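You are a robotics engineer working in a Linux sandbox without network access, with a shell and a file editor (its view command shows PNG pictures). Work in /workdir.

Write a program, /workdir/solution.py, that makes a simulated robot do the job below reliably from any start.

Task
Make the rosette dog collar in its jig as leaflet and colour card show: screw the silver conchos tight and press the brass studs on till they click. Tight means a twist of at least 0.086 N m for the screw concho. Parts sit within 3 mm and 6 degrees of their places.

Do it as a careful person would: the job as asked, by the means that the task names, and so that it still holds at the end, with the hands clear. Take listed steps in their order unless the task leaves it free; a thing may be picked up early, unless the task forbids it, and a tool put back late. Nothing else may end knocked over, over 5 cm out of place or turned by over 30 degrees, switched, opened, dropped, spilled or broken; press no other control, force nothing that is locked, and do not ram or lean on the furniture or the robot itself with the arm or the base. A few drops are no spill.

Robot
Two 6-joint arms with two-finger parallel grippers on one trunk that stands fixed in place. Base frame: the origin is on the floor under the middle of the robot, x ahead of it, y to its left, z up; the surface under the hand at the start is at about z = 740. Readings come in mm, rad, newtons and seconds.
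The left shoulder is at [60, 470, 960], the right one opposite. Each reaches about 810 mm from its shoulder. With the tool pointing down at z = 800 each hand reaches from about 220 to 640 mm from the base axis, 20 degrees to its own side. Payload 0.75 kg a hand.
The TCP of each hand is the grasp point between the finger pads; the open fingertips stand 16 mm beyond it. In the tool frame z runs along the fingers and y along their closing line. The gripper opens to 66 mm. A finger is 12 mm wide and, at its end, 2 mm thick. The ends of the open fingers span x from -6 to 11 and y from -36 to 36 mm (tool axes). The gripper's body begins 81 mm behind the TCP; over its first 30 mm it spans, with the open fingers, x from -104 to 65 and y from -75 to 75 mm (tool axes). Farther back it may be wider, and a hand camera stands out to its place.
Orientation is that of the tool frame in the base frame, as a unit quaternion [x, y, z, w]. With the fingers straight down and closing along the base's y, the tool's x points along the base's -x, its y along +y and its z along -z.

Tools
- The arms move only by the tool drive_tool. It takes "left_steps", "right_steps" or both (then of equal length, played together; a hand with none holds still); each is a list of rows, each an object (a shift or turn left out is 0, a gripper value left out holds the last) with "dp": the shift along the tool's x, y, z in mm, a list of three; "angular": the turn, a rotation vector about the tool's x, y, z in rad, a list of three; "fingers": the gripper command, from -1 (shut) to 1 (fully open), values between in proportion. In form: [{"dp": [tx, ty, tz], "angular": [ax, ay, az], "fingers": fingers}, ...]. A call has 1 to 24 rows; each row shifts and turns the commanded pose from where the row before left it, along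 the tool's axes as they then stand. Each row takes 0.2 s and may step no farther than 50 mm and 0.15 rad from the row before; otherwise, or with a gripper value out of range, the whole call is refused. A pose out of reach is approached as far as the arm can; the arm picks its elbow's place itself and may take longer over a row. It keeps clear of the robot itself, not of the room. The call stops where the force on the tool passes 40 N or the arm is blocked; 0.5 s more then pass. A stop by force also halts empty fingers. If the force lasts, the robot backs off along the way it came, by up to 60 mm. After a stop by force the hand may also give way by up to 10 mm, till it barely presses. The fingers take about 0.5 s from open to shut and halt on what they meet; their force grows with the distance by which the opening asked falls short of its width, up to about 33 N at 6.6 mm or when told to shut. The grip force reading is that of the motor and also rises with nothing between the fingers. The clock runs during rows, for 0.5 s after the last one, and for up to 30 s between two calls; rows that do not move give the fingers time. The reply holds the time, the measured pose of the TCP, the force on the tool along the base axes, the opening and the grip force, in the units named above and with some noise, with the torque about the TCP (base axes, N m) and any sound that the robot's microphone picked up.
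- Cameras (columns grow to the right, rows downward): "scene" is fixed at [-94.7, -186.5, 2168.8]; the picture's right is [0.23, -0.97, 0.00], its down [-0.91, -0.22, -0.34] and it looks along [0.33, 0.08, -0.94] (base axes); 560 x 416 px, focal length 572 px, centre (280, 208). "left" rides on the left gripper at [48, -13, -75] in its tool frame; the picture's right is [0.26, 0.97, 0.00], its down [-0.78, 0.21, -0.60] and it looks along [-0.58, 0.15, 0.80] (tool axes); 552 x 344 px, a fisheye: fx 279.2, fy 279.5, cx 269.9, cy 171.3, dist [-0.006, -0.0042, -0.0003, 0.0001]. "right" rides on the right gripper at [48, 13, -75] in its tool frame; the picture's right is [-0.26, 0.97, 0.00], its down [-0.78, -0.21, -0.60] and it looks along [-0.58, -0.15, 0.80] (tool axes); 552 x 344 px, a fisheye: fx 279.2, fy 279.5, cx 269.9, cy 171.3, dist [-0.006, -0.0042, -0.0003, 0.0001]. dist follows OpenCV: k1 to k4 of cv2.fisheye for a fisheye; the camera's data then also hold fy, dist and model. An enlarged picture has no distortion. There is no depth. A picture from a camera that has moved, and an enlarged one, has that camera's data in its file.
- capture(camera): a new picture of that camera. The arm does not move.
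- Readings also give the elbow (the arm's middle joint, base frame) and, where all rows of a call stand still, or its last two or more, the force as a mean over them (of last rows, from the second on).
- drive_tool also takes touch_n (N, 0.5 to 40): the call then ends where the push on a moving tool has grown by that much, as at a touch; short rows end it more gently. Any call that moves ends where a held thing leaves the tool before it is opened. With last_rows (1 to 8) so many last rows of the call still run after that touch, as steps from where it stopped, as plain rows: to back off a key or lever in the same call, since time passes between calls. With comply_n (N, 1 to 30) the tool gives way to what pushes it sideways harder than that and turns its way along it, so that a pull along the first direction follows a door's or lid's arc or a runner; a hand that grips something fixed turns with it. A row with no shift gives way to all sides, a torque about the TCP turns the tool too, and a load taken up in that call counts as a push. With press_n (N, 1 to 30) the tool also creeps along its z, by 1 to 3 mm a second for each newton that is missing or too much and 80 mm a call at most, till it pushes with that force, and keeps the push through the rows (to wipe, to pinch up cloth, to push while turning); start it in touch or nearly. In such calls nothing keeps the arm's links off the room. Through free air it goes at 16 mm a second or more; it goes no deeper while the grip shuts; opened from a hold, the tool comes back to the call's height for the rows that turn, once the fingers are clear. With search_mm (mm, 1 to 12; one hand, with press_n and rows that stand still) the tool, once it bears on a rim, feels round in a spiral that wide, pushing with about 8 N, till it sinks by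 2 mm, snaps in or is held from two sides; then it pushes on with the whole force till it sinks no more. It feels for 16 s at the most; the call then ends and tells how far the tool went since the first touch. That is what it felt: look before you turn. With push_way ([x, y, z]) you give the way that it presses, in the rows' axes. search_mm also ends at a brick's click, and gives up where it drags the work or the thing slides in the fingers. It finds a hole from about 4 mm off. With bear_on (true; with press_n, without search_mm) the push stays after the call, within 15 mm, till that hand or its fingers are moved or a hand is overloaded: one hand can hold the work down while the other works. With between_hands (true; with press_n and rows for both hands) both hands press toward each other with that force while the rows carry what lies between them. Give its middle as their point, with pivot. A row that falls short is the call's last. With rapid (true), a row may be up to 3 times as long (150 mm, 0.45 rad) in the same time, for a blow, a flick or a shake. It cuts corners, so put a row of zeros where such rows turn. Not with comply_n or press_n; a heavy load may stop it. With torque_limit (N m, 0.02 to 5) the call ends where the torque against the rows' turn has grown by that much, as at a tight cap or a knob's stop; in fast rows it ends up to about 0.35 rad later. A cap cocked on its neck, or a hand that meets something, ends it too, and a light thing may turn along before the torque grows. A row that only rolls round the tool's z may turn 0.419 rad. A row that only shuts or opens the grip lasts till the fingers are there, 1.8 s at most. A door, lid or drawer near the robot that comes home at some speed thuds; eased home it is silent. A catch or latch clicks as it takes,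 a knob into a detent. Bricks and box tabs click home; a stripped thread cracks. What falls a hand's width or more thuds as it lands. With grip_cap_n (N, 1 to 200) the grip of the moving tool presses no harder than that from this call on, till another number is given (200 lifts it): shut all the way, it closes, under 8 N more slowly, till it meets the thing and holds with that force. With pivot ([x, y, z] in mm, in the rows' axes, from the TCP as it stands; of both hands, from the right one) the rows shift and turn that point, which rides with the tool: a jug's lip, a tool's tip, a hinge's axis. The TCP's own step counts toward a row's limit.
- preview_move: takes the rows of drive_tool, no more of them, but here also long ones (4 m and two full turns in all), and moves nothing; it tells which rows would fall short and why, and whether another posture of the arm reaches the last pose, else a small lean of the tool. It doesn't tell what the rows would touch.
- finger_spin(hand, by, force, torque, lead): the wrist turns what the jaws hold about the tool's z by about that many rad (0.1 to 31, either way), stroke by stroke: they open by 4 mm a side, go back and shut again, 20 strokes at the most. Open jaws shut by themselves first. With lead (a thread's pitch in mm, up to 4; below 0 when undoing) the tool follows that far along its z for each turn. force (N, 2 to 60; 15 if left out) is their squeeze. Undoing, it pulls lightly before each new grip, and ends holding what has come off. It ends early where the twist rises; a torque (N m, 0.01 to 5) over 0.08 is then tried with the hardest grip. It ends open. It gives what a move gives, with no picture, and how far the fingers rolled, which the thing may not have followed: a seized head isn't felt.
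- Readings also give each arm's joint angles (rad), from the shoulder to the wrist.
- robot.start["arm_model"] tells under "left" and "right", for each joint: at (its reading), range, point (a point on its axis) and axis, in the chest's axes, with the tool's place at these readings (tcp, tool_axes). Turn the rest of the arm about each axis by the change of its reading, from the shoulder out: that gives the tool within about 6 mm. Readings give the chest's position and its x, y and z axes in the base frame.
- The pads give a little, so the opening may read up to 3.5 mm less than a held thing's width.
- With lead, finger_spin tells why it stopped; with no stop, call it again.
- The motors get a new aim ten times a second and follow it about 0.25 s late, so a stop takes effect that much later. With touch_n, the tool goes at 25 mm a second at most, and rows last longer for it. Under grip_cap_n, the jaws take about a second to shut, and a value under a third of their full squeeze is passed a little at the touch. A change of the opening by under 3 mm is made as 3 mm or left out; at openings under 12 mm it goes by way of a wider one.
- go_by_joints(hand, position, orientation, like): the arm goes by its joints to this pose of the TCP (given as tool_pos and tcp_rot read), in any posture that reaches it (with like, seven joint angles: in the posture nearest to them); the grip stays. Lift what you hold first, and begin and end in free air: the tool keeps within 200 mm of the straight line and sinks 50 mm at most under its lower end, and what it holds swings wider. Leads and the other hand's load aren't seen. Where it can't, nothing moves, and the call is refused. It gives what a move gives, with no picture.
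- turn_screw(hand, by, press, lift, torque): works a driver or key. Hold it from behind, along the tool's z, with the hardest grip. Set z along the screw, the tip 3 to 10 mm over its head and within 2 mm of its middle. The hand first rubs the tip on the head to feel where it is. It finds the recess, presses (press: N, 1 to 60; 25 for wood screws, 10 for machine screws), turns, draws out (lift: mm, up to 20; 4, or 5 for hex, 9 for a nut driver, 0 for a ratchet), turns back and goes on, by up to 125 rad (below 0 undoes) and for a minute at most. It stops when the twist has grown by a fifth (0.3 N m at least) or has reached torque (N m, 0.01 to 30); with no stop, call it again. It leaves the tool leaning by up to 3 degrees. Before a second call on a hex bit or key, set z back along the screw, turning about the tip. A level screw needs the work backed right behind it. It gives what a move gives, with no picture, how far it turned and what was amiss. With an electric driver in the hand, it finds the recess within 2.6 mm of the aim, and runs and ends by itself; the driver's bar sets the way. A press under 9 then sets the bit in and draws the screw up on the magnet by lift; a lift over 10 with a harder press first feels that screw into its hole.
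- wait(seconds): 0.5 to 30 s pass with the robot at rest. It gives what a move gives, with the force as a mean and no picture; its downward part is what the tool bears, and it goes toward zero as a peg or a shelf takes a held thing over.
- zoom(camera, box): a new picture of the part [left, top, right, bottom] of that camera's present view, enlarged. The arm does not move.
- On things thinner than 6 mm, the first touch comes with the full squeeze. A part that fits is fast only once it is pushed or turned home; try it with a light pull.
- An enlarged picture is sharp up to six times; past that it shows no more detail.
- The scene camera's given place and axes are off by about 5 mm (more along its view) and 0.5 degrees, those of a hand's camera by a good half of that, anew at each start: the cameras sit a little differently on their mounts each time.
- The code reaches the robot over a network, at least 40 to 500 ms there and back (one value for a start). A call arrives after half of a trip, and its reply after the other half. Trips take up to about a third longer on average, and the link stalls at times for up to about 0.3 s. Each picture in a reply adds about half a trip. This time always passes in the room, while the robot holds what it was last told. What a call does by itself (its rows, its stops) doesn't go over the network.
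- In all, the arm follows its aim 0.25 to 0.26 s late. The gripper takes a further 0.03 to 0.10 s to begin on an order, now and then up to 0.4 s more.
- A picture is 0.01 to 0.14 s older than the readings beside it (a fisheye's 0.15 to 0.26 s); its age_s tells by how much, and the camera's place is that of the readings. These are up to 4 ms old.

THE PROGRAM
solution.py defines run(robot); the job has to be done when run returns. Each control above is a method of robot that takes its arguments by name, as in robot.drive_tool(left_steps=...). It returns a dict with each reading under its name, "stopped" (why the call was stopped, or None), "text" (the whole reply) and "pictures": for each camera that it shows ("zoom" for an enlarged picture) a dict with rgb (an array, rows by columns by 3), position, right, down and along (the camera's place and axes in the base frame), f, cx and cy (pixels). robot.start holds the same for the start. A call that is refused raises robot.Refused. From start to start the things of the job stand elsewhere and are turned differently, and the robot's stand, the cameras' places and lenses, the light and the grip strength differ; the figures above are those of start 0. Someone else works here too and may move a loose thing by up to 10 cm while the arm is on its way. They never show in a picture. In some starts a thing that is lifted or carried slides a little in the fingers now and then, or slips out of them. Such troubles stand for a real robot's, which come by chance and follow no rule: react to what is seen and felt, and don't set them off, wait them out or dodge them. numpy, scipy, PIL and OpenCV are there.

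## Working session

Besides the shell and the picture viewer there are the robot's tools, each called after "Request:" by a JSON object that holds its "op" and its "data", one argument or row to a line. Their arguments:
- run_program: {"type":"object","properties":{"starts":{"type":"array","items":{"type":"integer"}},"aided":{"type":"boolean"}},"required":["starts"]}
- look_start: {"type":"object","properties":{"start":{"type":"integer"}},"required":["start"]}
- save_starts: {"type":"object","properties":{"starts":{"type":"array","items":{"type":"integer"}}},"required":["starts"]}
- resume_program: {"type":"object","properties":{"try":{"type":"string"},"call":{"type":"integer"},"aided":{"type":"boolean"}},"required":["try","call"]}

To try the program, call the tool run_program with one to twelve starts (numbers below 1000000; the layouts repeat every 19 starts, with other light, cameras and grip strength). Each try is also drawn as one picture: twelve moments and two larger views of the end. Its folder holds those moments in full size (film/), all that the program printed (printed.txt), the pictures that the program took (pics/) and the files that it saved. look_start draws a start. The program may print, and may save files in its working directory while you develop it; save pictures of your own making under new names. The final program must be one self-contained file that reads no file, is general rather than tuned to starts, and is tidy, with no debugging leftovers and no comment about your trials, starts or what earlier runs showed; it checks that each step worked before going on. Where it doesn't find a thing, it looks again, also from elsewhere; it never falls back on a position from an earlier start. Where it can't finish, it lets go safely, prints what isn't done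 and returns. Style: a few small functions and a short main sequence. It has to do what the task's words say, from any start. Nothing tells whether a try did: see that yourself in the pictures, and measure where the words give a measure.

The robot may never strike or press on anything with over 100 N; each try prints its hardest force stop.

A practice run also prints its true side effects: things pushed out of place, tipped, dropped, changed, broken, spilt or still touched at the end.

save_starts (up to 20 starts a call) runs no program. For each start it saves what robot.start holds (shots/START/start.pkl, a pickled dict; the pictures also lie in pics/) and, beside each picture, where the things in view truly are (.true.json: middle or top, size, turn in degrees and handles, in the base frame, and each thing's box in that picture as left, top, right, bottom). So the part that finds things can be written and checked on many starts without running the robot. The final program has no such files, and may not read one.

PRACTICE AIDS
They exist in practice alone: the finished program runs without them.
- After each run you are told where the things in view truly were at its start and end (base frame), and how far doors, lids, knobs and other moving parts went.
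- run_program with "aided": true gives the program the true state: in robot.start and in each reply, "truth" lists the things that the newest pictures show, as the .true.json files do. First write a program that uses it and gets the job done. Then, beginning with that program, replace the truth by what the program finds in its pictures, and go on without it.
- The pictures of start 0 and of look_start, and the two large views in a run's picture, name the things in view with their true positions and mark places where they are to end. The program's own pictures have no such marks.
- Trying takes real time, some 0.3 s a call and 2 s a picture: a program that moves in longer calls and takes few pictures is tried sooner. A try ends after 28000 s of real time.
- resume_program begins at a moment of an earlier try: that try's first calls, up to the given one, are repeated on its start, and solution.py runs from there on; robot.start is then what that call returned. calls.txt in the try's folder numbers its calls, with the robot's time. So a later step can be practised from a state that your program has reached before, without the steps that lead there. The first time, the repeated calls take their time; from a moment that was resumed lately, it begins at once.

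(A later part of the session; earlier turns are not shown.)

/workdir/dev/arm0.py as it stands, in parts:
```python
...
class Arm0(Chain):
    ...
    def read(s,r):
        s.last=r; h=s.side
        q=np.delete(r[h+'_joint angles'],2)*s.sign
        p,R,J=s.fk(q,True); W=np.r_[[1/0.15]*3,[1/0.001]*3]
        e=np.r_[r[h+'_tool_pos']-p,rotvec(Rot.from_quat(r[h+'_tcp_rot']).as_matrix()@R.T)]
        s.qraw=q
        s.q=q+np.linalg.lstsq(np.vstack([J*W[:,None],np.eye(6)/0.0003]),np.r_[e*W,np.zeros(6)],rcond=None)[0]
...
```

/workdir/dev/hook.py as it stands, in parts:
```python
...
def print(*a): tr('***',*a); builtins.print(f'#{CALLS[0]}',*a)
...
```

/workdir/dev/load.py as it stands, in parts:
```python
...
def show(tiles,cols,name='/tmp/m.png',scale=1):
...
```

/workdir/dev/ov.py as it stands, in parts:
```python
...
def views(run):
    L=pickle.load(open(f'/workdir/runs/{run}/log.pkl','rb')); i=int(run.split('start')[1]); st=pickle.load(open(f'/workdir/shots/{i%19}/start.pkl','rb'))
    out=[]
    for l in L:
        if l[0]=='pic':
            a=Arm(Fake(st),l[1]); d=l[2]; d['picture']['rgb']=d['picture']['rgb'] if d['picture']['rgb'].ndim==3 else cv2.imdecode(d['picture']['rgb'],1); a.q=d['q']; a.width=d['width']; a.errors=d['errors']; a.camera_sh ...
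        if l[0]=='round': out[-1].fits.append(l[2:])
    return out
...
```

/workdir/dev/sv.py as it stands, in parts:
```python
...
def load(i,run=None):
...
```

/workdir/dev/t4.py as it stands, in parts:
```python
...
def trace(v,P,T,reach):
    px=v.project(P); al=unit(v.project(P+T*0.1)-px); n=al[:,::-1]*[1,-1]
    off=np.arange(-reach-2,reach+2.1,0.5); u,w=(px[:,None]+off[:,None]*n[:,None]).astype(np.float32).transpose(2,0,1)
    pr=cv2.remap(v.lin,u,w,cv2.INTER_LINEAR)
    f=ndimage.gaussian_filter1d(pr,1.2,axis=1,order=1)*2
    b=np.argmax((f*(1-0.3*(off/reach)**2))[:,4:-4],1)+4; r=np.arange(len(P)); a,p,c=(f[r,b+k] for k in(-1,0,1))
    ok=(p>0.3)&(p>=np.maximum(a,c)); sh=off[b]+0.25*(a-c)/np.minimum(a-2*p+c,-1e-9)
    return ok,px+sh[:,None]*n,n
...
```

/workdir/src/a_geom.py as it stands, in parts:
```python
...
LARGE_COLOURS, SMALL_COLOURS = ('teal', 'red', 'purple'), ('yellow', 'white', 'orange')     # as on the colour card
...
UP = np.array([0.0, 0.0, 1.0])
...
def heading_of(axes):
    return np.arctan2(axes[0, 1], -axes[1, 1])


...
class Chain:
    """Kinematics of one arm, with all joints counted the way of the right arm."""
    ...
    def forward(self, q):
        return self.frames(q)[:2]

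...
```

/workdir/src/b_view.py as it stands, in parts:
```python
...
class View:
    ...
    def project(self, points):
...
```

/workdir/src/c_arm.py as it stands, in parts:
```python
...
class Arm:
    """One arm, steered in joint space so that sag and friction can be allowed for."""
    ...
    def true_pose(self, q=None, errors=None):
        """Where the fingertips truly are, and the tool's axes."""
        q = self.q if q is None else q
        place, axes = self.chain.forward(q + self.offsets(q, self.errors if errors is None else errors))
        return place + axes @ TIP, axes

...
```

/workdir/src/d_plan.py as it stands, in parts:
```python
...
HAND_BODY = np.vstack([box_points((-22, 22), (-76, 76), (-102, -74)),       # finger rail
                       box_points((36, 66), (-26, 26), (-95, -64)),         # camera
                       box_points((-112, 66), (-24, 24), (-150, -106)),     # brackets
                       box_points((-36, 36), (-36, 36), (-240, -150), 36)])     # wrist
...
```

```bash
cd /workdir; cat tools/mont.py | head -20; python3 - <<'E'
import cv2,numpy as np
ims=[cv2.resize(cv2.imread(f'/workdir/runs/049_start58/pics/{n}.png'),(400,400) if 'zoom' in n else (642,400)) for n in ['501_zoom','509_zoom','510_left']]
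cv2.imwrite('/tmp/m.png',np.hstack(ims))
E
```

```text
import sys,numpy as np
from PIL import Image, ImageDraw
def mont(files,out,cols=3,scale=1):
    ims=[Image.open(f).convert('RGB') for f in files]
    w=max(i.width for i in ims);h=max(i.height for i in ims)
    rows=(len(ims)+cols-1)//cols
    M=Image.new('RGB',(w*cols,h*rows))
    for k,i in enumerate(ims):
        d=ImageDraw.Draw(i); d.rectangle((0,0,110,12),fill=(0,0,0)); d.text((2,0),files[k].split('/')[-1],fill=(255,255,0))
        M.paste(i,(k%cols*w,k//cols*h))
    if scale!=1: M=M.resize((int(M.width*scale),int(M.height*scale)),Image.LANCZOS)
    M.save(out)
if __name__=='__main__':
    mont(sys.argv[3:],sys.argv[1],int(sys.argv[2]))
```

View /tmp/m.png

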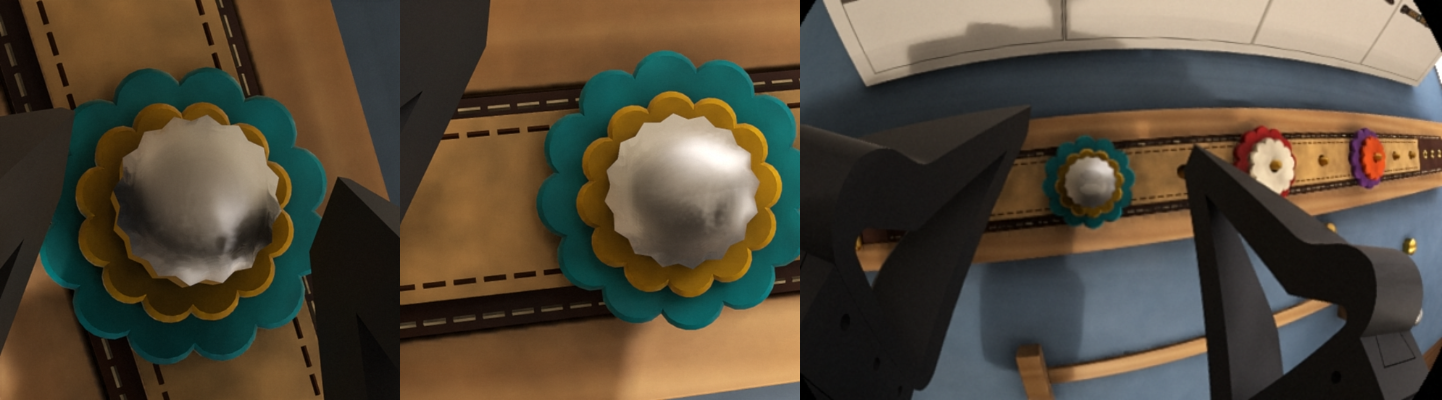

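```bash
cd /workdir; cat > dev/t52.py <<'E'
import pickle,numpy as np,sys,re,glob
np.set_printoptions(linewidth=220,suppress=True,precision=1)
for d in sorted(sum((glob.glob(f'/workdir/runs/{p}_*') for p in sys.argv[1:]),[])):
    ev=[(int(m[1]),m[2]) for m in re.finditer(r'#(\d+) concho.*row (\d+).*held thing left',open(d+'/printed.txt').read())]
    if not ev: continue
    L=pickle.load(open(d+'/log.pkl','rb'))
    for c,row in ev:
        print(d[-11:],c,'row',row); last=None
        for l in L:
            if l[0]=='play' and c-10<l[2]['call']<c+1: e=l[2]; print('  ',e['call'],e['tip'],'w',e['width'],'F',e['force'],'Tz',e['torque'][2],np.round(e['q'],2).tolist())
            if l[0]=='round' and c-10<l[1]<c+14 and len(l[3][0])==128 and l[1]!=last: print('     seen',l[1],l[5][1],'%.0f'%np.degrees(l[4])); last=l[1]
E
python3 dev/t52.py 049 046
```

```text
046_start45 971 row 13
   962 [ 531.8 -117.   771.8] w 17.7 F [9.5, 5.5, -6.3] Tz 0.09 [0.59, 0.73, 1.54, 0.54, 0.33, 2.32]
   963 [ 535.4 -117.8  771.9] w 29.8 F [-19.3, -9.8, 2.8] Tz -0.17 [0.44, 1.03, 0.93, 0.63, 1.18, 1.41]
     seen 964 [ 535.6 -117.   768.3] 2
   965 [ 531.8 -117.   771.8] w 17.7 F [8.0, 4.1, -5.7] Tz 0.1 [0.59, 0.73, 1.54, 0.54, 0.33, 2.31]
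   966 [ 535.5 -117.8  771.8] w 29.8 F [-17.3, -7.7, 3.7] Tz -0.17 [0.44, 1.03, 0.93, 0.63, 1.18, 1.41]
     seen 967 [ 535.8 -117.   768.3] 13
   968 [ 531.9 -117.3  771.7] w 17.7 F [8.7, 3.5, -5.8] Tz 0.2 [0.59, 0.73, 1.54, 0.55, 0.33, 2.3]
   969 [ 535.2 -117.8  772.3] w 29.8 F [-19.5, -8.8, 2.8] Tz -0.21 [0.44, 1.03, 0.93, 0.63, 1.18, 1.41]
     seen 970 [ 535.7 -116.8  768.1] 2
   971 [ 534.8 -114.4  781.2] w 0.0 F [0.3, 1.3, -1.5] Tz -0.06 [0.59, 0.72, 1.54, 0.56, 0.33, 2.3]
     seen 978 [ 533.1 -116.   768.1] 7
     seen 982 [ 535.4 -117.   768.5] 7
049_start56 490 row 12
   481 [478.7 105.8 771.8] w 17.9 F [6.9, -8.8, -6.2] Tz 0.22 [-0.85, 0.67, 1.66, 0.88, 0.4, 1.69]
   482 [478.8 105.9 770.7] w 29.9 F [-6.2, 7.7, 2.8] Tz -0.11 [-0.94, 1.0, 0.98, 0.61, 1.26, 1.15]
     seen 483 [477.2 105.3 767.9] 4
   484 [479.  105.6 770.7] w 17.9 F [7.3, -7.6, -5.3] Tz 0.35 [-0.85, 0.67, 1.66, 0.89, 0.4, 1.68]
   485 [478.8 106.  771.1] w 30.1 F [-11.4, 14.6, 2.7] Tz -0.17 [-0.94, 1.0, 0.99, 0.62, 1.25, 1.15]
     seen 486 [477.8 105.  768.1] 2
   487 [477.9 106.  770.6] w 17.9 F [7.1, -10.5, -6.3] Tz 0.38 [-0.85, 0.67, 1.66, 0.88, 0.4, 1.68]
   488 [478.6 106.3 772.2] w 30.1 F [-11.4, 13.6, 2.7] Tz -0.19 [-0.94, 1.0, 0.99, 0.61, 1.26, 1.15]
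     seen 489 [477.9 105.3 768. ] 9
   490 [482.6 106.9 781.3] w 0.0 F [-4.8, 7.3, 0.5] Tz -0.19 [-0.86, 0.67, 1.63, 0.87, 0.47, 1.63]
     seen 497 [478.1 105.6 768.4] 7
     seen 502 [478.6 105.1 768.2] 7
049_start57 1063 row 13
   1054 [ 528.3 -116.8  769.8] w 17.7 F [-11.6, -17.2, 1.5] Tz 0.21 [0.86, 1.04, 0.91, -0.66, 1.17, -1.4]
   1055 [ 530.1 -116.   770.6] w 29.7 F [10.2, 10.5, -7.5] Tz -0.13 [0.74, 0.72, 1.55, -0.68, 0.31, -2.18]
     seen 1056 [ 529.4 -116.7  767.8] 2
   1057 [ 527.8 -115.8  770. ] w 18.0 F [-3.5, -4.0, 3.3] Tz -0.04 [0.86, 1.05, 0.89, -0.65, 1.19, -1.41]
   1058 [ 530.3 -115.7  771.4] w 30.0 F [10.6, 10.7, -7.1] Tz -0.1 [0.73, 0.72, 1.55, -0.67, 0.31, -2.19]
     seen 1059 [ 529.8 -116.6  767.8] 15
   1060 [ 525.2 -114.   770.9] w 17.7 F [-13.5, -17.1, 1.8] Tz 0.32 [0.87, 1.04, 0.91, -0.65, 1.18, -1.4]
   1061 [ 530.2 -115.8  771.3] w 29.7 F [11.5, 11.7, -7.3] Tz -0.07 [0.74, 0.72, 1.55, -0.67, 0.31, -2.18]
     seen 1062 [ 529.7 -116.9  767.7] 13
   1063 [ 522.6 -110.   774.5] w 0.0 F [2.2, 3.3, 1.8] Tz 0.02 [0.88, 1.03, 0.92, -0.65, 1.18, -1.41]
     seen 1070 [ 527.7 -116.4  767.2] 9
     seen 1074 [ 529.8 -116.5  767.4] 11
049_start58 451 row 19
   442 [430.2 102.4 773.6] w 17.8 F [5.6, -10.1, -8.1] Tz 0.21 [-0.94, 0.61, 1.8, 1.12, 0.38, 1.65]
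   443 [432.1 100.4 773.4] w 29.8 F [-10.0, 17.4, 2.9] Tz -0.17 [-1.01, 1.06, 0.88, 0.62, 1.51, 1.01]
     seen 444 [432.3  99.6 770.2] 11
   445 [430.4 102.6 772.3] w 17.8 F [6.2, -8.9, -7.0] Tz 0.37 [-0.94, 0.61, 1.8, 1.13, 0.38, 1.62]
   446 [431.5 100.5 773.1] w 29.8 F [-10.7, 18.0, 4.1] Tz -0.25 [-1.01, 1.06, 0.89, 0.62, 1.5, 1.0]
     seen 447 [432.3 100.3 770.3] 6
   448 [429.2 103.4 771.8] w 17.8 F [5.8, -9.8, -8.2] Tz 0.45 [-0.94, 0.61, 1.81, 1.13, 0.38, 1.62]
   449 [431.2  99.4 773.7] w 29.8 F [-10.6, 18.3, 3.7] Tz -0.22 [-1.01, 1.06, 0.89, 0.62, 1.51, 1.0]
     seen 450 [432.  100.8 770.1] 21
   451 [431.5 100.6 782.4] w 0.0 F [-3.3, 2.2, 2.5] Tz -0.15 [-0.94, 0.59, 1.81, 1.12, 0.38, 1.64]
     seen 458 [430.2  96.2 771. ] 2
049_start61 498 row 15
   489 [433.4 152.6 769.4] w 17.8 F [6.4, -9.8, -9.4] Tz 0.32 [-0.88, 0.55, 1.93, 1.12, 0.43, 1.38]
   490 [434.8 151.3 770.4] w 30.1 F [-11.4, 14.5, 3.3] Tz -0.22 [-0.91, 0.96, 1.08, 0.5, 1.47, 0.83]
     seen 491 [433.6 152.8 767.7] 15
   492 [433.6 152.2 768.7] w 17.8 F [5.9, -9.3, -10.3] Tz 0.31 [-0.88, 0.55, 1.92, 1.12, 0.43, 1.37]
   493 [434.7 152.6 770.6] w 30.1 F [-10.8, 13.7, 2.9] Tz -0.21 [-0.91, 0.95, 1.1, 0.5, 1.45, 0.83]
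     seen 494 [433.6 153.  767.6] 11
   495 [434.8 151.8 769.3] w 17.8 F [3.7, -9.0, -6.3] Tz 0.44 [-0.88, 0.55, 1.92, 1.12, 0.43, 1.37]
   496 [434.4 152.3 771.3] w 30.1 F [-10.9, 15.2, 3.9] Tz -0.2 [-0.91, 0.95, 1.09, 0.5, 1.46, 0.83]
     seen 497 [434.3 152.7 767.7] 9
   498 [439.3 152.3 779.4] w 0.0 F [0.4, 1.5, -0.6] Tz -0.21 [-0.88, 0.54, 1.91, 1.1, 0.47, 1.36]
     seen 505 [434.6 147.8 769.7] 9
     seen 510 [433.9 149.1 768.6] 9
049_start61 908 row 13
   899 [434.1 -16.6 773.8] w 17.8 F [-6.1, -12.7, 1.0] Tz 0.28 [1.06, 1.02, 0.94, -0.59, 1.22, -1.38]
   900 [435.2 -20.7 773.1] w 29.7 F [6.1, 10.6, -5.8] Tz -0.14 [0.92, 0.72, 1.55, -0.56, 0.37, -2.21]
     seen 901 [434.7 -18.4 770.2] 11
   902 [434.7 -16.5 773.8] w 17.8 F [-8.0, -14.2, 2.5] Tz 0.3 [1.06, 1.04, 0.91, -0.58, 1.24, -1.38]
   903 [435.1 -21.9 773.8] w 29.7 F [7.0, 11.0, -6.3] Tz -0.13 [0.92, 0.72, 1.56, -0.59, 0.36, -2.18]
     seen 904 [434.8 -18.5 770. ] 6
   905 [434.3 -15.8 774.4] w 17.8 F [-8.1, -15.1, 3.9] Tz 0.26 [1.06, 1.04, 0.91, -0.59, 1.24, -1.38]
   906 [435.1 -21.  773.1] w 29.7 F [6.0, 10.8, -6.5] Tz -0.14 [0.93, 0.72, 1.56, -0.59, 0.37, -2.18]
     seen 907 [435.6 -18.7 770.1] 0
   908 [428.6 -12.  777.5] w 0.0 F [3.6, 6.5, 1.0] Tz -0.07 [1.07, 1.02, 0.92, -0.58, 1.24, -1.38]
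     seen 915 [437.1 -17.2 770.6] 21
     seen 919 [435.5 -18.4 770.4] 21
```

```bash
cd /workdir; cat dev/ov.py; cat dev/load.py; python3 - <<'E'
import pickle,numpy as np
np.set_printoptions(linewidth=220,suppress=True,precision=2)
L=pickle.load(open('/workdir/runs/049_start55/log.pkl','rb'))
for l in L:
    if l[0]=='play' and 374<l[2]['call']<392: d=l[2]; print(d['call'],l[1],d['tip'],d['force'],d['width'],d['q'])
E
grep -h "sight concho fish" runs/04[5-9]_*/trace.txt | awk '{print $NF}' | sort -n | awk '{a[int($1*20)]++} END{for(i=0;i<=20;i++) if(a[i]) printf "%.2f:%d ", i/20,a[i]; print ""}'; grep -h "sight stud fish" runs/04[5-9]_*/trace.txt | awk '{print $NF}' | sort -n | awk '{a[int($1*20)]++} END{for(i=0;i<=20;i++) if(a[i]) printf "%.2f:%d ", i/20,a[i]; print ""}';  sed -n '/^#912/,/^#940/p' runs/049_start67/trace.txt | cut -c1-200
```

```text
# python3 dev/ov.py run calls|tag=..|post [size] : pictures with the fitted outlines drawn
exec(open('/workdir/dev/load.py').read())
class Fake:
    def __init__(s,start): s.start=start
def views(run):
    L=pickle.load(open(f'/workdir/runs/{run}/log.pkl','rb')); i=int(run.split('start')[1]); st=pickle.load(open(f'/workdir/shots/{i%19}/start.pkl','rb'))
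    out=[]
    for l in L:
        if l[0]=='pic':
            a=Arm(Fake(st),l[1]); d=l[2]; d['picture']['rgb']=d['picture']['rgb'] if d['picture']['rgb'].ndim==3 else cv2.imdecode(d['picture']['rgb'],1); a.q=d['q']; a.width=d['width']; a.errors=d['errors']; a.camera_shift=d['shift']; a.table_tint=d.get('tint'); v=View(d['picture'],a); v.tag=d['tag']; v.call=d['call']; v.fits=[]; v.truth=d['truth']; out.append(v)
        if l[0]=='round': out[-1].fits.append(l[2:])
    return out
def draw(v,size=400):
    im=v.rgb.copy()
    for g,o,yaw,(c,p) in v.fits:
        for u in v.project(p+o[0][::2]@rz(yaw or 0).T): cv2.circle(im,tuple(int(round(k)) for k in u),1 if not v.fisheye else 0,(0,255,0),-1)
    im=cv2.resize(im,None,fx=size/552,fy=size/552,interpolation=cv2.INTER_AREA)
    cv2.putText(im,f'{v.call} {v.tag} '+' '.join('%.2f'%f[3][0] for f in v.fits),(4,14),0,.5,(255,255,255),1); return im
if __name__=='__main__':
    tiles=[]; size=int(sys.argv[3]) if len(sys.argv)>3 else 400
    for run in sys.argv[1].split(','):
        for v in views(run):
            w=sys.argv[2]
            if (w=='post' and any(len(f[1][0])==144 and f[1][0][0,0]<1 for f in v.fits)) or (w.startswith('tag=') and v.tag in w[4:].split(',')) or str(v.call) in w.split(','): tiles.append(draw(v,size))
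    print(len(tiles)); n=1640//size; show(tiles[:n*n],n)
import sys,pickle,glob,numpy as np
np.set_printoptions(linewidth=200,suppress=True,precision=2)
for f in sorted(glob.glob('/workdir/src/[a-y]_*.py')): exec(compile(open(f).read(),f,'exec'))
from PIL import Image
def show(tiles,cols,name='/tmp/m.png',scale=1):
    h=max(t.shape[0] for t in tiles); w=max(t.shape[1] for t in tiles); rows=-(-len(tiles)//cols)
    M=np.zeros((h*rows,w*cols,3),np.uint8)
    for i,t in enumerate(tiles):
        if t.ndim==2: t=np.dstack([t]*3)
        M[i//cols*h:i//cols*h+t.shape[0],i%cols*w:i%cols*w+t.shape[1]]=np.clip(t,0,255)
    if scale!=1: M=cv2.resize(M,None,fx=scale,fy=scale,interpolation=cv2.INTER_AREA)
    Image.fromarray(M).save(name)
375 right [439.48  15.94 795.21] [-1.4, -3.9, -5.6] 52.0 [ 1.09  0.97  0.96 -0.6   1.02 -1.72]
376 right [279.58 -97.49 805.  ] [-0.9, -4.5, 2.1] 66.0 [ 1.21  0.79  1.28 -0.32  1.51 -0.61]
378 right [279.33 -96.72 796.39] [1.3, 4.7, 4.2] 29.0 [ 1.21  0.8   1.29 -0.32  1.49 -0.61]
379 right [279.98 -97.87 756.53] [-6.3, -14.8, 5.3] 29.0 [ 1.21  0.88  1.28 -0.32  1.43 -0.58]
381 right [278.43 -99.   748.13] [1.5, 2.3, 3.2] 29.0 [ 1.21  0.89  1.3  -0.32  1.4  -0.57]
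382 right [276.37 -99.5  746.98] [1.0, 2.9, 1.6] 29.0 [ 1.22  0.89  1.3  -0.31  1.4  -0.57]
383 right [ 275.72 -100.76  745.53] [3.3, 9.2, 0.0] 35.0 [ 1.22  0.89  1.3  -0.31  1.4  -0.57]
384 right [ 270.87 -106.7   787.53] [1.3, 3.1, -6.4] 35.0 [ 1.22  0.8   1.32 -0.3   1.49 -0.6 ]
385 right [ 270.74 -107.2   797.89] [-0.3, -0.4, -6.8] 35.0 [ 1.22  0.79  1.32 -0.3   1.51 -0.61]
387 right [ 240.56 -384.75  804.85] [8.2, 7.4, -5.2] 66.0 [ 0.72  0.23  2.33 -0.24  1.07 -0.33]
389 right [ 228.89 -325.11  805.32] [-6.1, -7.2, 2.3] 66.0 [ 0.83  0.32  2.18 -0.08  1.18 -0.17]
391 right [279.83 -98.81 807.5 ] [-3.5, -12.3, 3.4] 66.0 [ 1.21  0.77  1.3  -0.32  1.51 -0.61]
0.40:1 0.45:2 0.50:4 0.55:10 0.60:54 0.65:48 0.70:23 0.75:13 0.80:1 
0.75:2 0.80:2 0.85:9 0.90:138 0.95:106 
```

```bash
cd /workdir; grep -n "no concho part" -B3 runs/049_start67/trace.txt | cut -c1-200; python3 - <<'E'
exec(open('/workdir/dev/ov.py').read().split("if __name__")[0])
T=[]
for run,calls in (('049_start55',(388,390,392)),('049_start67',(919,931))):
    for v in views(run):
        if v.call in calls:
            u=v.project(v.fits[0][3][1]+6*UP).astype(int)
            im=v.rgb.copy(); T.append(im); 
            c=im[max(0,u[1]-40):u[1]+40,u[0]-40:u[0]+40]; im[:240,:240]=cv2.resize(c,(240,240),interpolation=cv2.INTER_CUBIC)
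show(T,3)
E
```

```text
723-#916 sight concho zoom [584.11 -28.9  769.16] d [ 0. -0.  0.] yaw 3.7 c 0.75
724-#916 ===== concho on post 7 t 2040 cpu 277
725-#919 sight concho fish [ 547.92 -358.6   740.14] d [-0.46  0.15  0.14] yaw 15.0 c 0.48
726:#919 *** concho on post 7: what lies there is no concho part
--
729-#929 level 6 right h -3 l 35 [1.31 0.49 1.14]
730-#929 post [ 585.52 -113.05  774.54] d [0.83 0.12 0.  ] c 0.67
731-#931 sight concho fish [ 547.28 -358.62  740.14] d [-0.3   0.07  0.14] yaw 15.0 c 0.50
732:#931 *** concho on post 7: what lies there is no concho part
```

View /tmp/m.png

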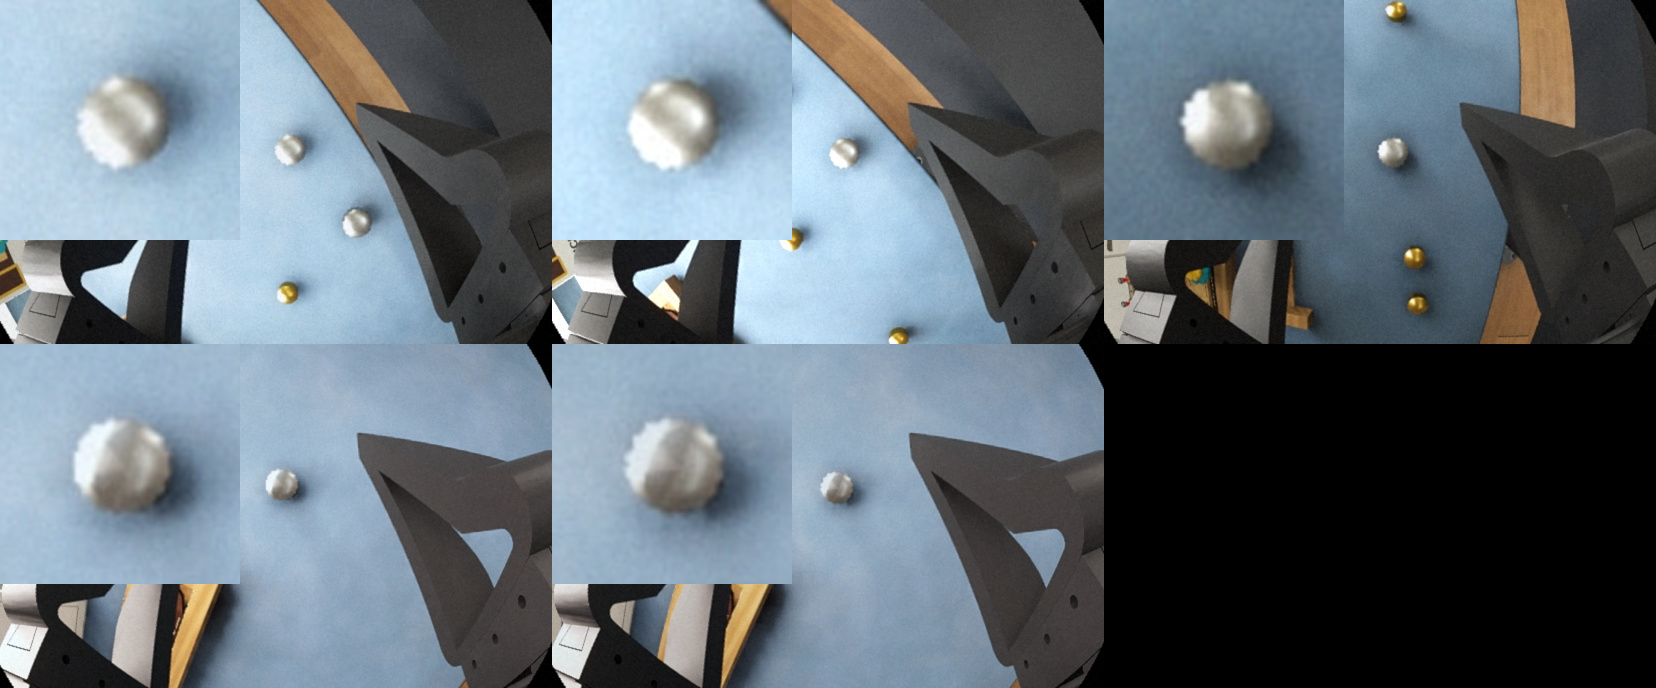

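```bash
cd /workdir; cat > dev/t53.py <<'E'
exec(open('/workdir/dev/load.py').read())
st=pickle.load(open('/workdir/shots/0/start.pkl','rb')); CH={s:Chain(st,s) for s in('left','right')}
R=[]
for d in sorted(glob.glob('/workdir/runs/04[569]_*')):
    L=pickle.load(open(d+'/log.pkl','rb')); best=[]
    for l in L:
        if l[0]=='play':
            p,A=CH[l[1]].forward(l[2]['q']); P=p+HAND_BODY@A.T
            dist=np.hypot(np.maximum(P[:,0]-170,0),np.maximum(P[:,2]-832,0)); k=dist.argmin()
            best.append((dist[k],l[2]['call'],l[1],HAND_BODY[k],P[k],np.degrees(heading_of(A))))
    best.sort(key=lambda b:b[0]); b=best[0]
    print(d[-11:],'%.0f'%b[0],*b[1:],'|',[(round(b[0]),b[1]) for b in best[1:5]])
E
python3 dev/t53.py; grep -l "robot's body" runs/*/trace.txt
```

```text
045_start39 8 676 right [ -22.   76. -102.] [ 177.76 -141.82  822.97] -68.69788846519782 | [(8, 675), (9, 677), (9, 674), (9, 673)]
045_start49 12 310 left [-112.   24. -150.] [181.83  12.64 812.47] -36.91456569493127 | [(12, 306), (12, 309), (12, 307), (13, 308)]
045_start50 145 4 left [-112.  -24. -106.] [230.36 154.11 963.97] 0.11106841903886316 | [(158, 24), (158, 22), (158, 49), (159, 650)]
045_start51 8 869 left [-112.  -24. -150.] [178.39 -24.19 811.72] 36.98423341407108 | [(8, 867), (8, 868), (9, 863), (9, 865)]
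045_start52 15 365 left [-112.  -24. -150.] [185.11 -57.99 808.71] 36.4407285868219 | [(15, 364), (15, 363), (16, 361), (30, 366)]
045_start53 10 316 left [-112.  -24. -150.] [180.43  51.9  813.34] 34.32164651344019 | [(10, 315), (11, 314), (11, 311), (11, 313)]
046_start41 60 377 left [-112.   24. -150.] [229.57  -5.32 819.87] -38.90996301710163 | [(60, 376), (60, 378), (60, 373), (60, 375)]
046_start43 33 396 left [-112.   24. -150.] [203.11 -14.64 815.19] -3.912653628828781 | [(33, 397), (34, 398), (34, 394), (48, 399)]
046_start44 59 225 right [-112.   24. -106.] [163.18  16.1  890.76] -25.95577311214884 | [(59, 354), (60, 290), (60, 418), (61, 482)]
046_start45 74 203 right [-112.   24. -106.] [206.67  11.82 896.73] -21.68353019516084 | [(92, 1149), (92, 1153), (93, 1152), (93, 1151)]
046_start47 88 915 right [-112.   24. -150.] [257.53 -74.44 813.11] -26.88207488468278 | [(88, 916), (88, 919), (89, 917), (89, 918)]
046_start48 54 385 left [-112.   24. -150.] [223.53  -5.99 832.58] -8.51504370334213 | [(54, 389), (54, 388), (55, 387), (68, 384)]
046_start54 18 320 left [-112.  -24. -150.] [188.23 -79.28 830.97] 48.702837373246936 | [(19, 325), (19, 324), (20, 872), (20, 322)]
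046_start69 73 308 left [-112.   24. -150.] [243.2   33.75 824.42] -0.9537046256394547 | [(73, 312), (73, 311), (74, 310), (79, 313)]
049_start55 5 383 right [ -22.   76. -102.] [174.38 -42.77 833.92] -71.14508801432045 | [(6, 382), (7, 417), (7, 418), (7, 434)]
049_start56 23 224 left [ -22.  -76. -102.] [192.9  192.11 836.64] 65.28490073424702 | [(23, 225), (24, 223), (26, 221), (30, 211)]
049_start57 66 235 left [-112.  -24. -150.] [225.61 116.99 867.57] 40.211881740295034 | [(91, 287), (93, 293), (94, 289), (94, 290)]
049_start58 6 141 left [-112.  -24. -150.] [176.09 132.82 823.47] 41.54938019650088 | [(6, 140), (7, 137), (7, 138), (7, 139)]
049_start59 63 352 left [-112.   24. -150.] [232.68   4.69 818.55] -17.98203987626439 | [(63, 354), (63, 353), (64, 350), (73, 355)]
049_start61 13 1105 left [ -22.  -76. -102.] [182.91 209.17 828.31] 68.67075658631357 | [(13, 1104), (14, 1107), (14, 1106), (15, 1102)]
049_start63 19 237 left [-112.  -24. -150.] [189.21  52.26 835.1 ] 47.36507103627155 | [(20, 238), (20, 236), (20, 235), (22, 233)]
049_start65 71 1245 left [-112.  -24. -150.] [241.35  80.55 833.67] 25.928071251794417 | [(72, 1248), (72, 1249), (72, 1250), (72, 1247)]
049_start66 28 416 left [-112.  -24. -150.] [197.58  32.76 820.06] 2.8461753837060715 | [(28, 421), (29, 420), (29, 418), (29, 417)]
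049_start67 55 378 left [-112.   24. -150.] [225.01  -6.92 816.44] -8.771879294077246 | [(55, 376), (55, 377), (55, 379), (56, 374)]
runs/049_start55/trace.txt
```

```bash
cd /workdir; sed -n '/===== concho on post 5/,/===== concho on post 7/p' runs/049_start65/trace.txt | grep -E "petals|STRAIGHT|=====|sight concho" | awk '/sight concho/{if($1!=l){printf "\n%s y%s z%s ", $1,$(NF-2),$7; l=$1}; next} {printf "| %s %s ", $(NF-2),$NF}' | tail -42; echo; for s in 56 57 59 61 63 65 66 67; do echo $s $(grep -E "STRAIGHT" runs/049_start$s/trace.txt | awk '{printf "%s:%s ", $3,$4}'); done
```

```text
#802 y11.2 z768.76] | -2.7 0.47 | -3.3 0.60 
#805 y1.9 z768.51] | -2.5 0.51 | -3.4 0.62 
#808 y15.0 z768.56] | -2.9 0.48 | -3.9 0.60 | STRAIGHTEN -3.9 
#819 y3.7 z768.45] | -3.0 0.47 | -0.7 0.64 
#822 y16.9 z768.56] | -3.0 0.48 | -1.0 0.64 
#825 y5.6 z768.19] | -3.0 0.47 | -1.1 0.63 
#828 y0.0 z768.3 | -3.1 0.48 | -1.0 0.64 
#831 y13.1 z768.36] | -2.9 0.48 | -1.0 0.64 
#834 y3.7 z768.41] | -2.9 0.47 | -0.9 0.63 
#837 y15.0 z768.11] | -2.9 0.49 | -1.0 0.63 
#840 y5.6 z768.18] | -3.4 0.49 | -1.9 0.62 
#843 y18.8 z768.24] | -3.3 0.47 | -2.4 0.63 
#846 y9.4 z768.18] | -3.3 0.47 | -2.7 0.64 
#849 y1.9 z767.76] | -3.2 0.49 | -2.6 0.64 
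#852 y13.1 z767.76] | -3.2 0.47 | -3.4 0.64 
#855 y3.7 z767.58] | -3.5 0.49 | STRAIGHTEN -3.5 
#867 y15.0 z767.64] | -0.1 0.49 | -0.7 0.65 
#870 y5.6 z767.71] | -0.2 0.46 | -1.2 0.65 
#873 y18.8 z767.6 | -0.3 0.46 | -1.4 0.65 
#876 y7.5 z767.36] | -0.6 0.50 | -2.0 0.65 
#879 y1.9 z767.11] | -0.4 0.48 | -2.4 0.64 
#882 y13.1 z767.35] | -0.5 0.48 | -2.5 0.64 
#885 y3.7 z767.28] | -0.6 0.48 | -2.6 0.64 
#888 y15.0 z767.24] | -0.6 0.46 | -2.6 0.65 
#891 y5.6 z766.86] | -0.7 0.48 | -2.5 0.64 
#894 y18.8 z766.92] | -0.8 0.48 | -3.4 0.64 
#897 y7.5 z766.92] | -0.6 0.47 | -3.6 0.64 | STRAIGHTEN -3.6 
#909 y0.0 z766.86] | -1.2 0.47 | -7.5 0.62 | STRAIGHTEN -7.5 
#919 y13.1 z766.69] | -0.6 0.48 | -10.6 0.60 | STRAIGHTEN -10.6 
#929 y1.9 z766.75] 
#932 y13.1 z766.75] 
#935 y3.7 z766.75] 
#938 y15.0 z766.5 
#941 y3.7 z766.57] 
#944 y18.8 z766.45] 
#947 y7.5 z766.22] 
#950 y0.0 z766.39] 
#953 y0.0 z766.28] 
#956 y9.4 z765.9 
#959 y7.5 z766.33] 
#962 y7.5 z766.33] 
#965 y7.5 z766.44] | 2244 276 
56 white:-3.7 purple:-5.8 orange:3.5
57 yellow:-4.1 teal:-3.6 white:-3.9 purple:3.6
59 yellow:5.6 teal:3.5 purple:-10.5 orange:5.6 purple:3.6 purple:6.7 orange:-4.8 purple:3.6 purple:5.3 purple:5.1
61 red:3.8 purple:6.1 purple:-3.8 purple:-4.7 purple:3.7 orange:3.8
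63 yellow:3.9 yellow:-3.5 white:3.8 white:12.9 purple:4.2 orange:-5.6
65 red:-3.6 white:-3.6 white:-5.1 white:-3.9 red:-3.5 white:-3.6 white:-7.5 white:-10.6 purple:4.4
66 red:-4.6 white:4.6 white:-3.8 red:7.9 white:-14.6 white:-3.6 purple:-7.7 orange:12.9 orange:4.1 orange:-6.6
67 teal:-3.6 yellow:5.3 red:-4.5 white:5.2 white:3.8 purple:7.1
```

```bash
cd /workdir; cat > dev/t54.py <<'E'
exec(open('/workdir/dev/load.py').read())
import re
st=pickle.load(open('/workdir/shots/0/start.pkl','rb'))
class Fake: start=st
ARM={s:Arm(Fake,s) for s in('left','right')}; R=[]
for d in sorted(sum((glob.glob(f'/workdir/runs/{p}_*') for p in sys.argv[1:]),[])):
    T=open(d+'/trace.txt').read().split('\n'); L=pickle.load(open(d+'/log.pkl','rb')); P={l[2]['call']:(l[1],l[2]) for l in L if l[0]=='play'}
    for i,l in enumerate(T):
        if 'STRAIGHTEN' not in l: continue
        c=int(l.split()[0][1:]); name,y=l.split()[2],float(l.split()[3]); small=name in SMALL_COLOURS
        nx=[t for t in T[i+1:i+14] if 'petals' in t]; nx=[t for t in nx if t.split()[0]==nx[0].split()[0]]
        if len(nx)<1+small: continue
        after=float(nx[int(small)].split()[-3])
        k=next((k for k in range(c+1,c+14) if k in P and P[k][1]['squeeze']>10),None)
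        side,e=P[k]; a=ARM[side]; a.errors=e['errors']; p0,r0=a.true_pose(P[k-1][1]['q']); p1,r1=a.true_pose(e['q'])
        cz=[float(re.search(r'\[(.*?)\]',t)[1].split()[2]) for t in T[i-4:i] if 'sight concho' in t][-1]
        h0,h1=np.degrees([heading_of(r0),heading_of(r1)])
        R.append((small,(h0-y)%30,d[-2:],c,name,y,after,h0,h1-h0,e['width'],p0[2]-cz,p1-p0))
for r in sorted(R,key=lambda r:r[:2]): print('%d ph %4.1f %s #%d %-6s %5.1f -> %5.1f h0 %.0f turn %.1f w %.1f z %.1f'%r[:-1],r[-1])
E
python3 dev/t54.py 048 049
```

```text
0 ph  2.6 59 #546 teal     3.5 ->   1.1 h0 6 turn -3.3 w 36.1 z -9.1 [0.23 0.43 0.04]
0 ph  3.0 61 #758 purple  -3.8 ->  -4.7 h0 29 turn 3.6 w 36.4 z -11.4 [0.62 0.85 0.45]
0 ph  3.0 61 #769 purple  -4.7 ->   0.3 h0 28 turn 5.0 w 36.0 z -12.0 [-0.4  -0.54 -0.07]
0 ph  3.1 59 #948 purple -10.5 ->  -0.2 h0 23 turn 10.3 w 36.9 z -11.3 [-0.05 -0.2  -0.65]
0 ph  5.8 48 #706 red     -8.7 ->   0.2 h0 27 turn 9.0 w 36.4 z -11.7 [-0.21  0.02 -0.01]
0 ph  6.0 67 #688 red     -4.5 ->  -0.6 h0 32 turn 4.4 w 36.5 z -11.7 [ 0.94  0.63 -0.43]
0 ph  7.3 66 #771 red      7.9 ->   0.9 h0 -45 turn -8.0 w 36.7 z -14.8 [-0.26 -1.02  0.93]
0 ph  7.8 63 #786 purple   4.2 ->   0.0 h0 12 turn -4.2 w 36.5 z -11.4 [-0.24 -0.6   0.43]
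0 ph 14.3 57 #991 purple   3.6 ->  -2.3 h0 18 turn -3.3 w 36.0 z -10.1 [-1.3   0.68  0.1 ]
0 ph 14.8 66 #727 red     -4.6 ->  -0.2 h0 -50 turn 4.5 w 36.7 z -11.6 [ 0.79  1.01 -0.15]
0 ph 14.9 67 #413 teal    -3.6 ->  -0.2 h0 -49 turn 3.7 w 36.8 z -12.0 [ 0.48 -1.02  0.38]
0 ph 17.1 61 #638 red      3.8 ->   1.0 h0 51 turn -3.4 w 36.4 z -8.9 [-0.11  0.22 -1.8 ]
0 ph 18.0 66 #1109 purple  -7.7 ->   0.6 h0 70 turn 7.5 w 36.7 z -14.3 [ 1.33 -0.19 -0.17]
0 ph 18.1 65 #855 red     -3.5 ->  -0.1 h0 -45 turn 3.5 w 36.4 z -8.7 [ 0.2   0.13 -0.34]
0 ph 18.2 65 #693 red     -3.6 ->  -0.3 h0 -45 turn 3.4 w 36.4 z -13.5 [ 0.73 -0.08  0.95]
0 ph 20.9 57 #551 teal    -3.6 ->  -0.8 h0 17 turn 3.8 w 36.3 z -9.2 [ 0.9   0.7  -0.11]
0 ph 22.6 48 #1033 purple   7.4 ->   0.2 h0 30 turn -7.3 w 36.4 z -12.5 [ 0.09  0.89 -0.09]
0 ph 23.0 67 #980 purple   7.1 ->   0.3 h0 30 turn -7.4 w 36.5 z -11.4 [0.5  0.5  0.83]
0 ph 25.5 65 #1017 purple   4.4 ->   0.4 h0 30 turn -4.3 w 36.8 z -12.1 [ 0.85 -0.38  0.64]
0 ph 26.4 59 #991 purple   6.7 ->   2.3 h0 33 turn -6.9 w 36.4 z -11.5 [-0.4   0.83  0.25]
0 ph 26.9 56 #761 purple  -5.8 ->   0.2 h0 21 turn 5.5 w 36.3 z -12.0 [ 0.54 -0.23 -0.22]
0 ph 27.1 61 #748 purple   6.1 ->  -3.8 h0 33 turn -6.1 w 36.0 z -11.4 [ 0.11 -0.02 -0.48]
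0 ph 27.8 59 #1036 purple   5.3 ->   5.1 h0 33 turn -5.4 w 36.4 z -11.1 [-0.77  0.7   0.1 ]
0 ph 29.4 59 #1024 purple   3.6 ->   5.3 h0 33 turn -3.8 w 36.1 z -10.4 [-0.88  0.8  -0.03]
0 ph 29.6 61 #824 purple   3.7 ->  -0.4 h0 33 turn -3.9 w 36.4 z -10.3 [0.46 0.67 0.48]
0 ph 29.6 59 #981 purple   3.6 ->   6.7 h0 33 turn -3.7 w 36.1 z -10.1 [-0.04 -0.45 -0.27]
1 ph  0.4 59 #514 yellow   5.6 ->   1.8 h0 6 turn -5.2 w 25.5 z -5.8 [-0.17 -0.29  0.04]
1 ph  0.9 67 #700 white    5.2 ->  -0.1 h0 36 turn -5.3 w 25.3 z -5.1 [ 0.73 -0.08  0.53]
1 ph  2.1 48 #865 white    3.7 ->   2.2 h0 36 turn -3.3 w 25.2 z -3.0 [-0.57  1.14  1.5 ]
1 ph  2.4 48 #767 white    3.6 ->   0.2 h0 36 turn -3.7 w 25.4 z -5.6 [0.91 1.18 0.62]
1 ph  2.4 67 #881 white    3.8 ->   2.7 h0 36 turn -4.0 w 25.3 z -1.9 [0.3  0.34 0.39]
1 ph  2.6 59 #1001 orange  -4.8 ->   1.1 h0 28 turn 5.1 w 25.2 z -7.1 [-0.19  0.22  0.26]
1 ph  5.4 66 #1123 orange  12.9 ->   0.6 h0 78 turn -13.1 w 25.4 z -7.2 [ 1.84 -0.87  0.15]
1 ph  9.5 67 #424 yellow   5.3 ->  -0.6 h0 -45 turn -5.0 w 25.6 z -6.5 [ 0.15  0.11 -0.19]
1 ph 10.7 66 #749 white    4.6 ->  -3.8 h0 -45 turn -4.8 w 25.4 z -5.2 [-0.46 -0.38 -0.01]
1 ph 11.3 63 #609 white   12.9 ->   0.4 h0 24 turn -13.2 w 25.4 z -7.4 [ 0.24 -0.24  0.5 ]
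1 ph 11.3 63 #440 yellow   3.9 ->  -0.2 h0 15 turn -4.0 w 25.4 z -6.3 [ 0.23 -0.49  0.38]
1 ph 11.8 63 #796 orange  -5.6 ->   0.2 h0 6 turn 5.9 w 25.7 z -6.3 [ 1.08 -0.15  0.16]
1 ph 13.7 66 #1260 orange   4.1 ->  -6.6 h0 78 turn -4.0 w 25.7 z -5.0 [ 1.52 -0.01  0.09]
1 ph 14.8 63 #497 yellow  -3.5 ->  -0.2 h0 11 turn 3.6 w 25.4 z -4.6 [ 0.27  0.61 -0.02]
1 ph 14.9 48 #560 yellow  -3.6 ->   0.5 h0 -49 turn 3.5 w 25.2 z -3.6 [-0.4  -0.09  0.14]
1 ph 15.2 66 #783 white  -14.6 ->  -0.9 h0 -59 turn 14.2 w 25.4 z -6.8 [-0.22  0.14 -0.19]
1 ph 15.2 66 #974 white   -3.6 ->  -0.5 h0 -48 turn 3.4 w 25.4 z -3.4 [-0.06 -0.22  0.28]
1 ph 17.8 66 #1272 orange  -6.6 ->  -2.2 h0 71 turn 6.5 w 25.7 z -5.2 [ 1.21 -0.71  0.77]
1 ph 17.9 65 #735 white   -5.1 ->  -0.3 h0 -47 turn 5.1 w 25.8 z -5.1 [-0.02  0.23 -0.73]
1 ph 18.0 65 #909 white   -7.5 -> -10.6 h0 -50 turn 7.6 w 25.3 z -3.5 [ 0.01  0.29 -0.6 ]
1 ph 18.1 56 #595 white   -3.7 ->  -0.3 h0 14 turn 3.4 w 25.4 z -6.4 [-0.02  0.15 -0.14]
1 ph 18.1 65 #897 white   -3.6 ->  -7.5 h0 -45 turn 3.6 w 25.6 z -4.0 [ 0.52 -0.1   0.14]
1 ph 18.1 65 #725 white   -3.6 ->  -5.1 h0 -45 turn 3.4 w 25.3 z -5.5 [ 0.34 -0.31  0.36]
1 ph 18.3 65 #808 white   -3.9 ->  -0.7 h0 -46 turn 3.6 w 25.8 z -5.8 [-0.09 -0.07  0.01]
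1 ph 20.1 63 #599 white    3.8 ->  12.9 h0 24 turn -3.8 w 24.8 z -6.1 [-0.41 -0.4  -0.03]
1 ph 20.9 57 #534 yellow  -4.1 ->  -0.7 h0 17 turn 3.9 w 25.5 z -3.8 [ 0.58 -0.21 -1.17]
1 ph 23.8 56 #878 orange   3.5 ->  -1.7 h0 27 turn -3.8 w 25.6 z -3.0 [ 0.67 -1.04 -0.15]
1 ph 24.4 48 #719 white   11.8 ->   2.2 h0 36 turn -11.7 w 25.6 z -6.0 [-0.11  0.43  0.8 ]
1 ph 24.9 48 #1098 orange   5.0 ->   0.6 h0 30 turn -4.5 w 25.6 z -5.6 [0.3  1.1  0.06]
1 ph 26.4 48 #1042 orange   3.9 ->   1.2 h0 30 turn -3.8 w 25.4 z -6.9 [-0.4   0.42  0.23]
1 ph 26.9 57 #844 white   -3.9 ->  -0.2 h0 83 turn 4.1 w 25.2 z -3.4 [-0.29  0.17  0.03]
1 ph 29.4 61 #873 orange   3.8 ->   0.0 h0 33 turn -3.6 w 25.5 z -3.7 [-0.3  -0.65 -0.31]
```

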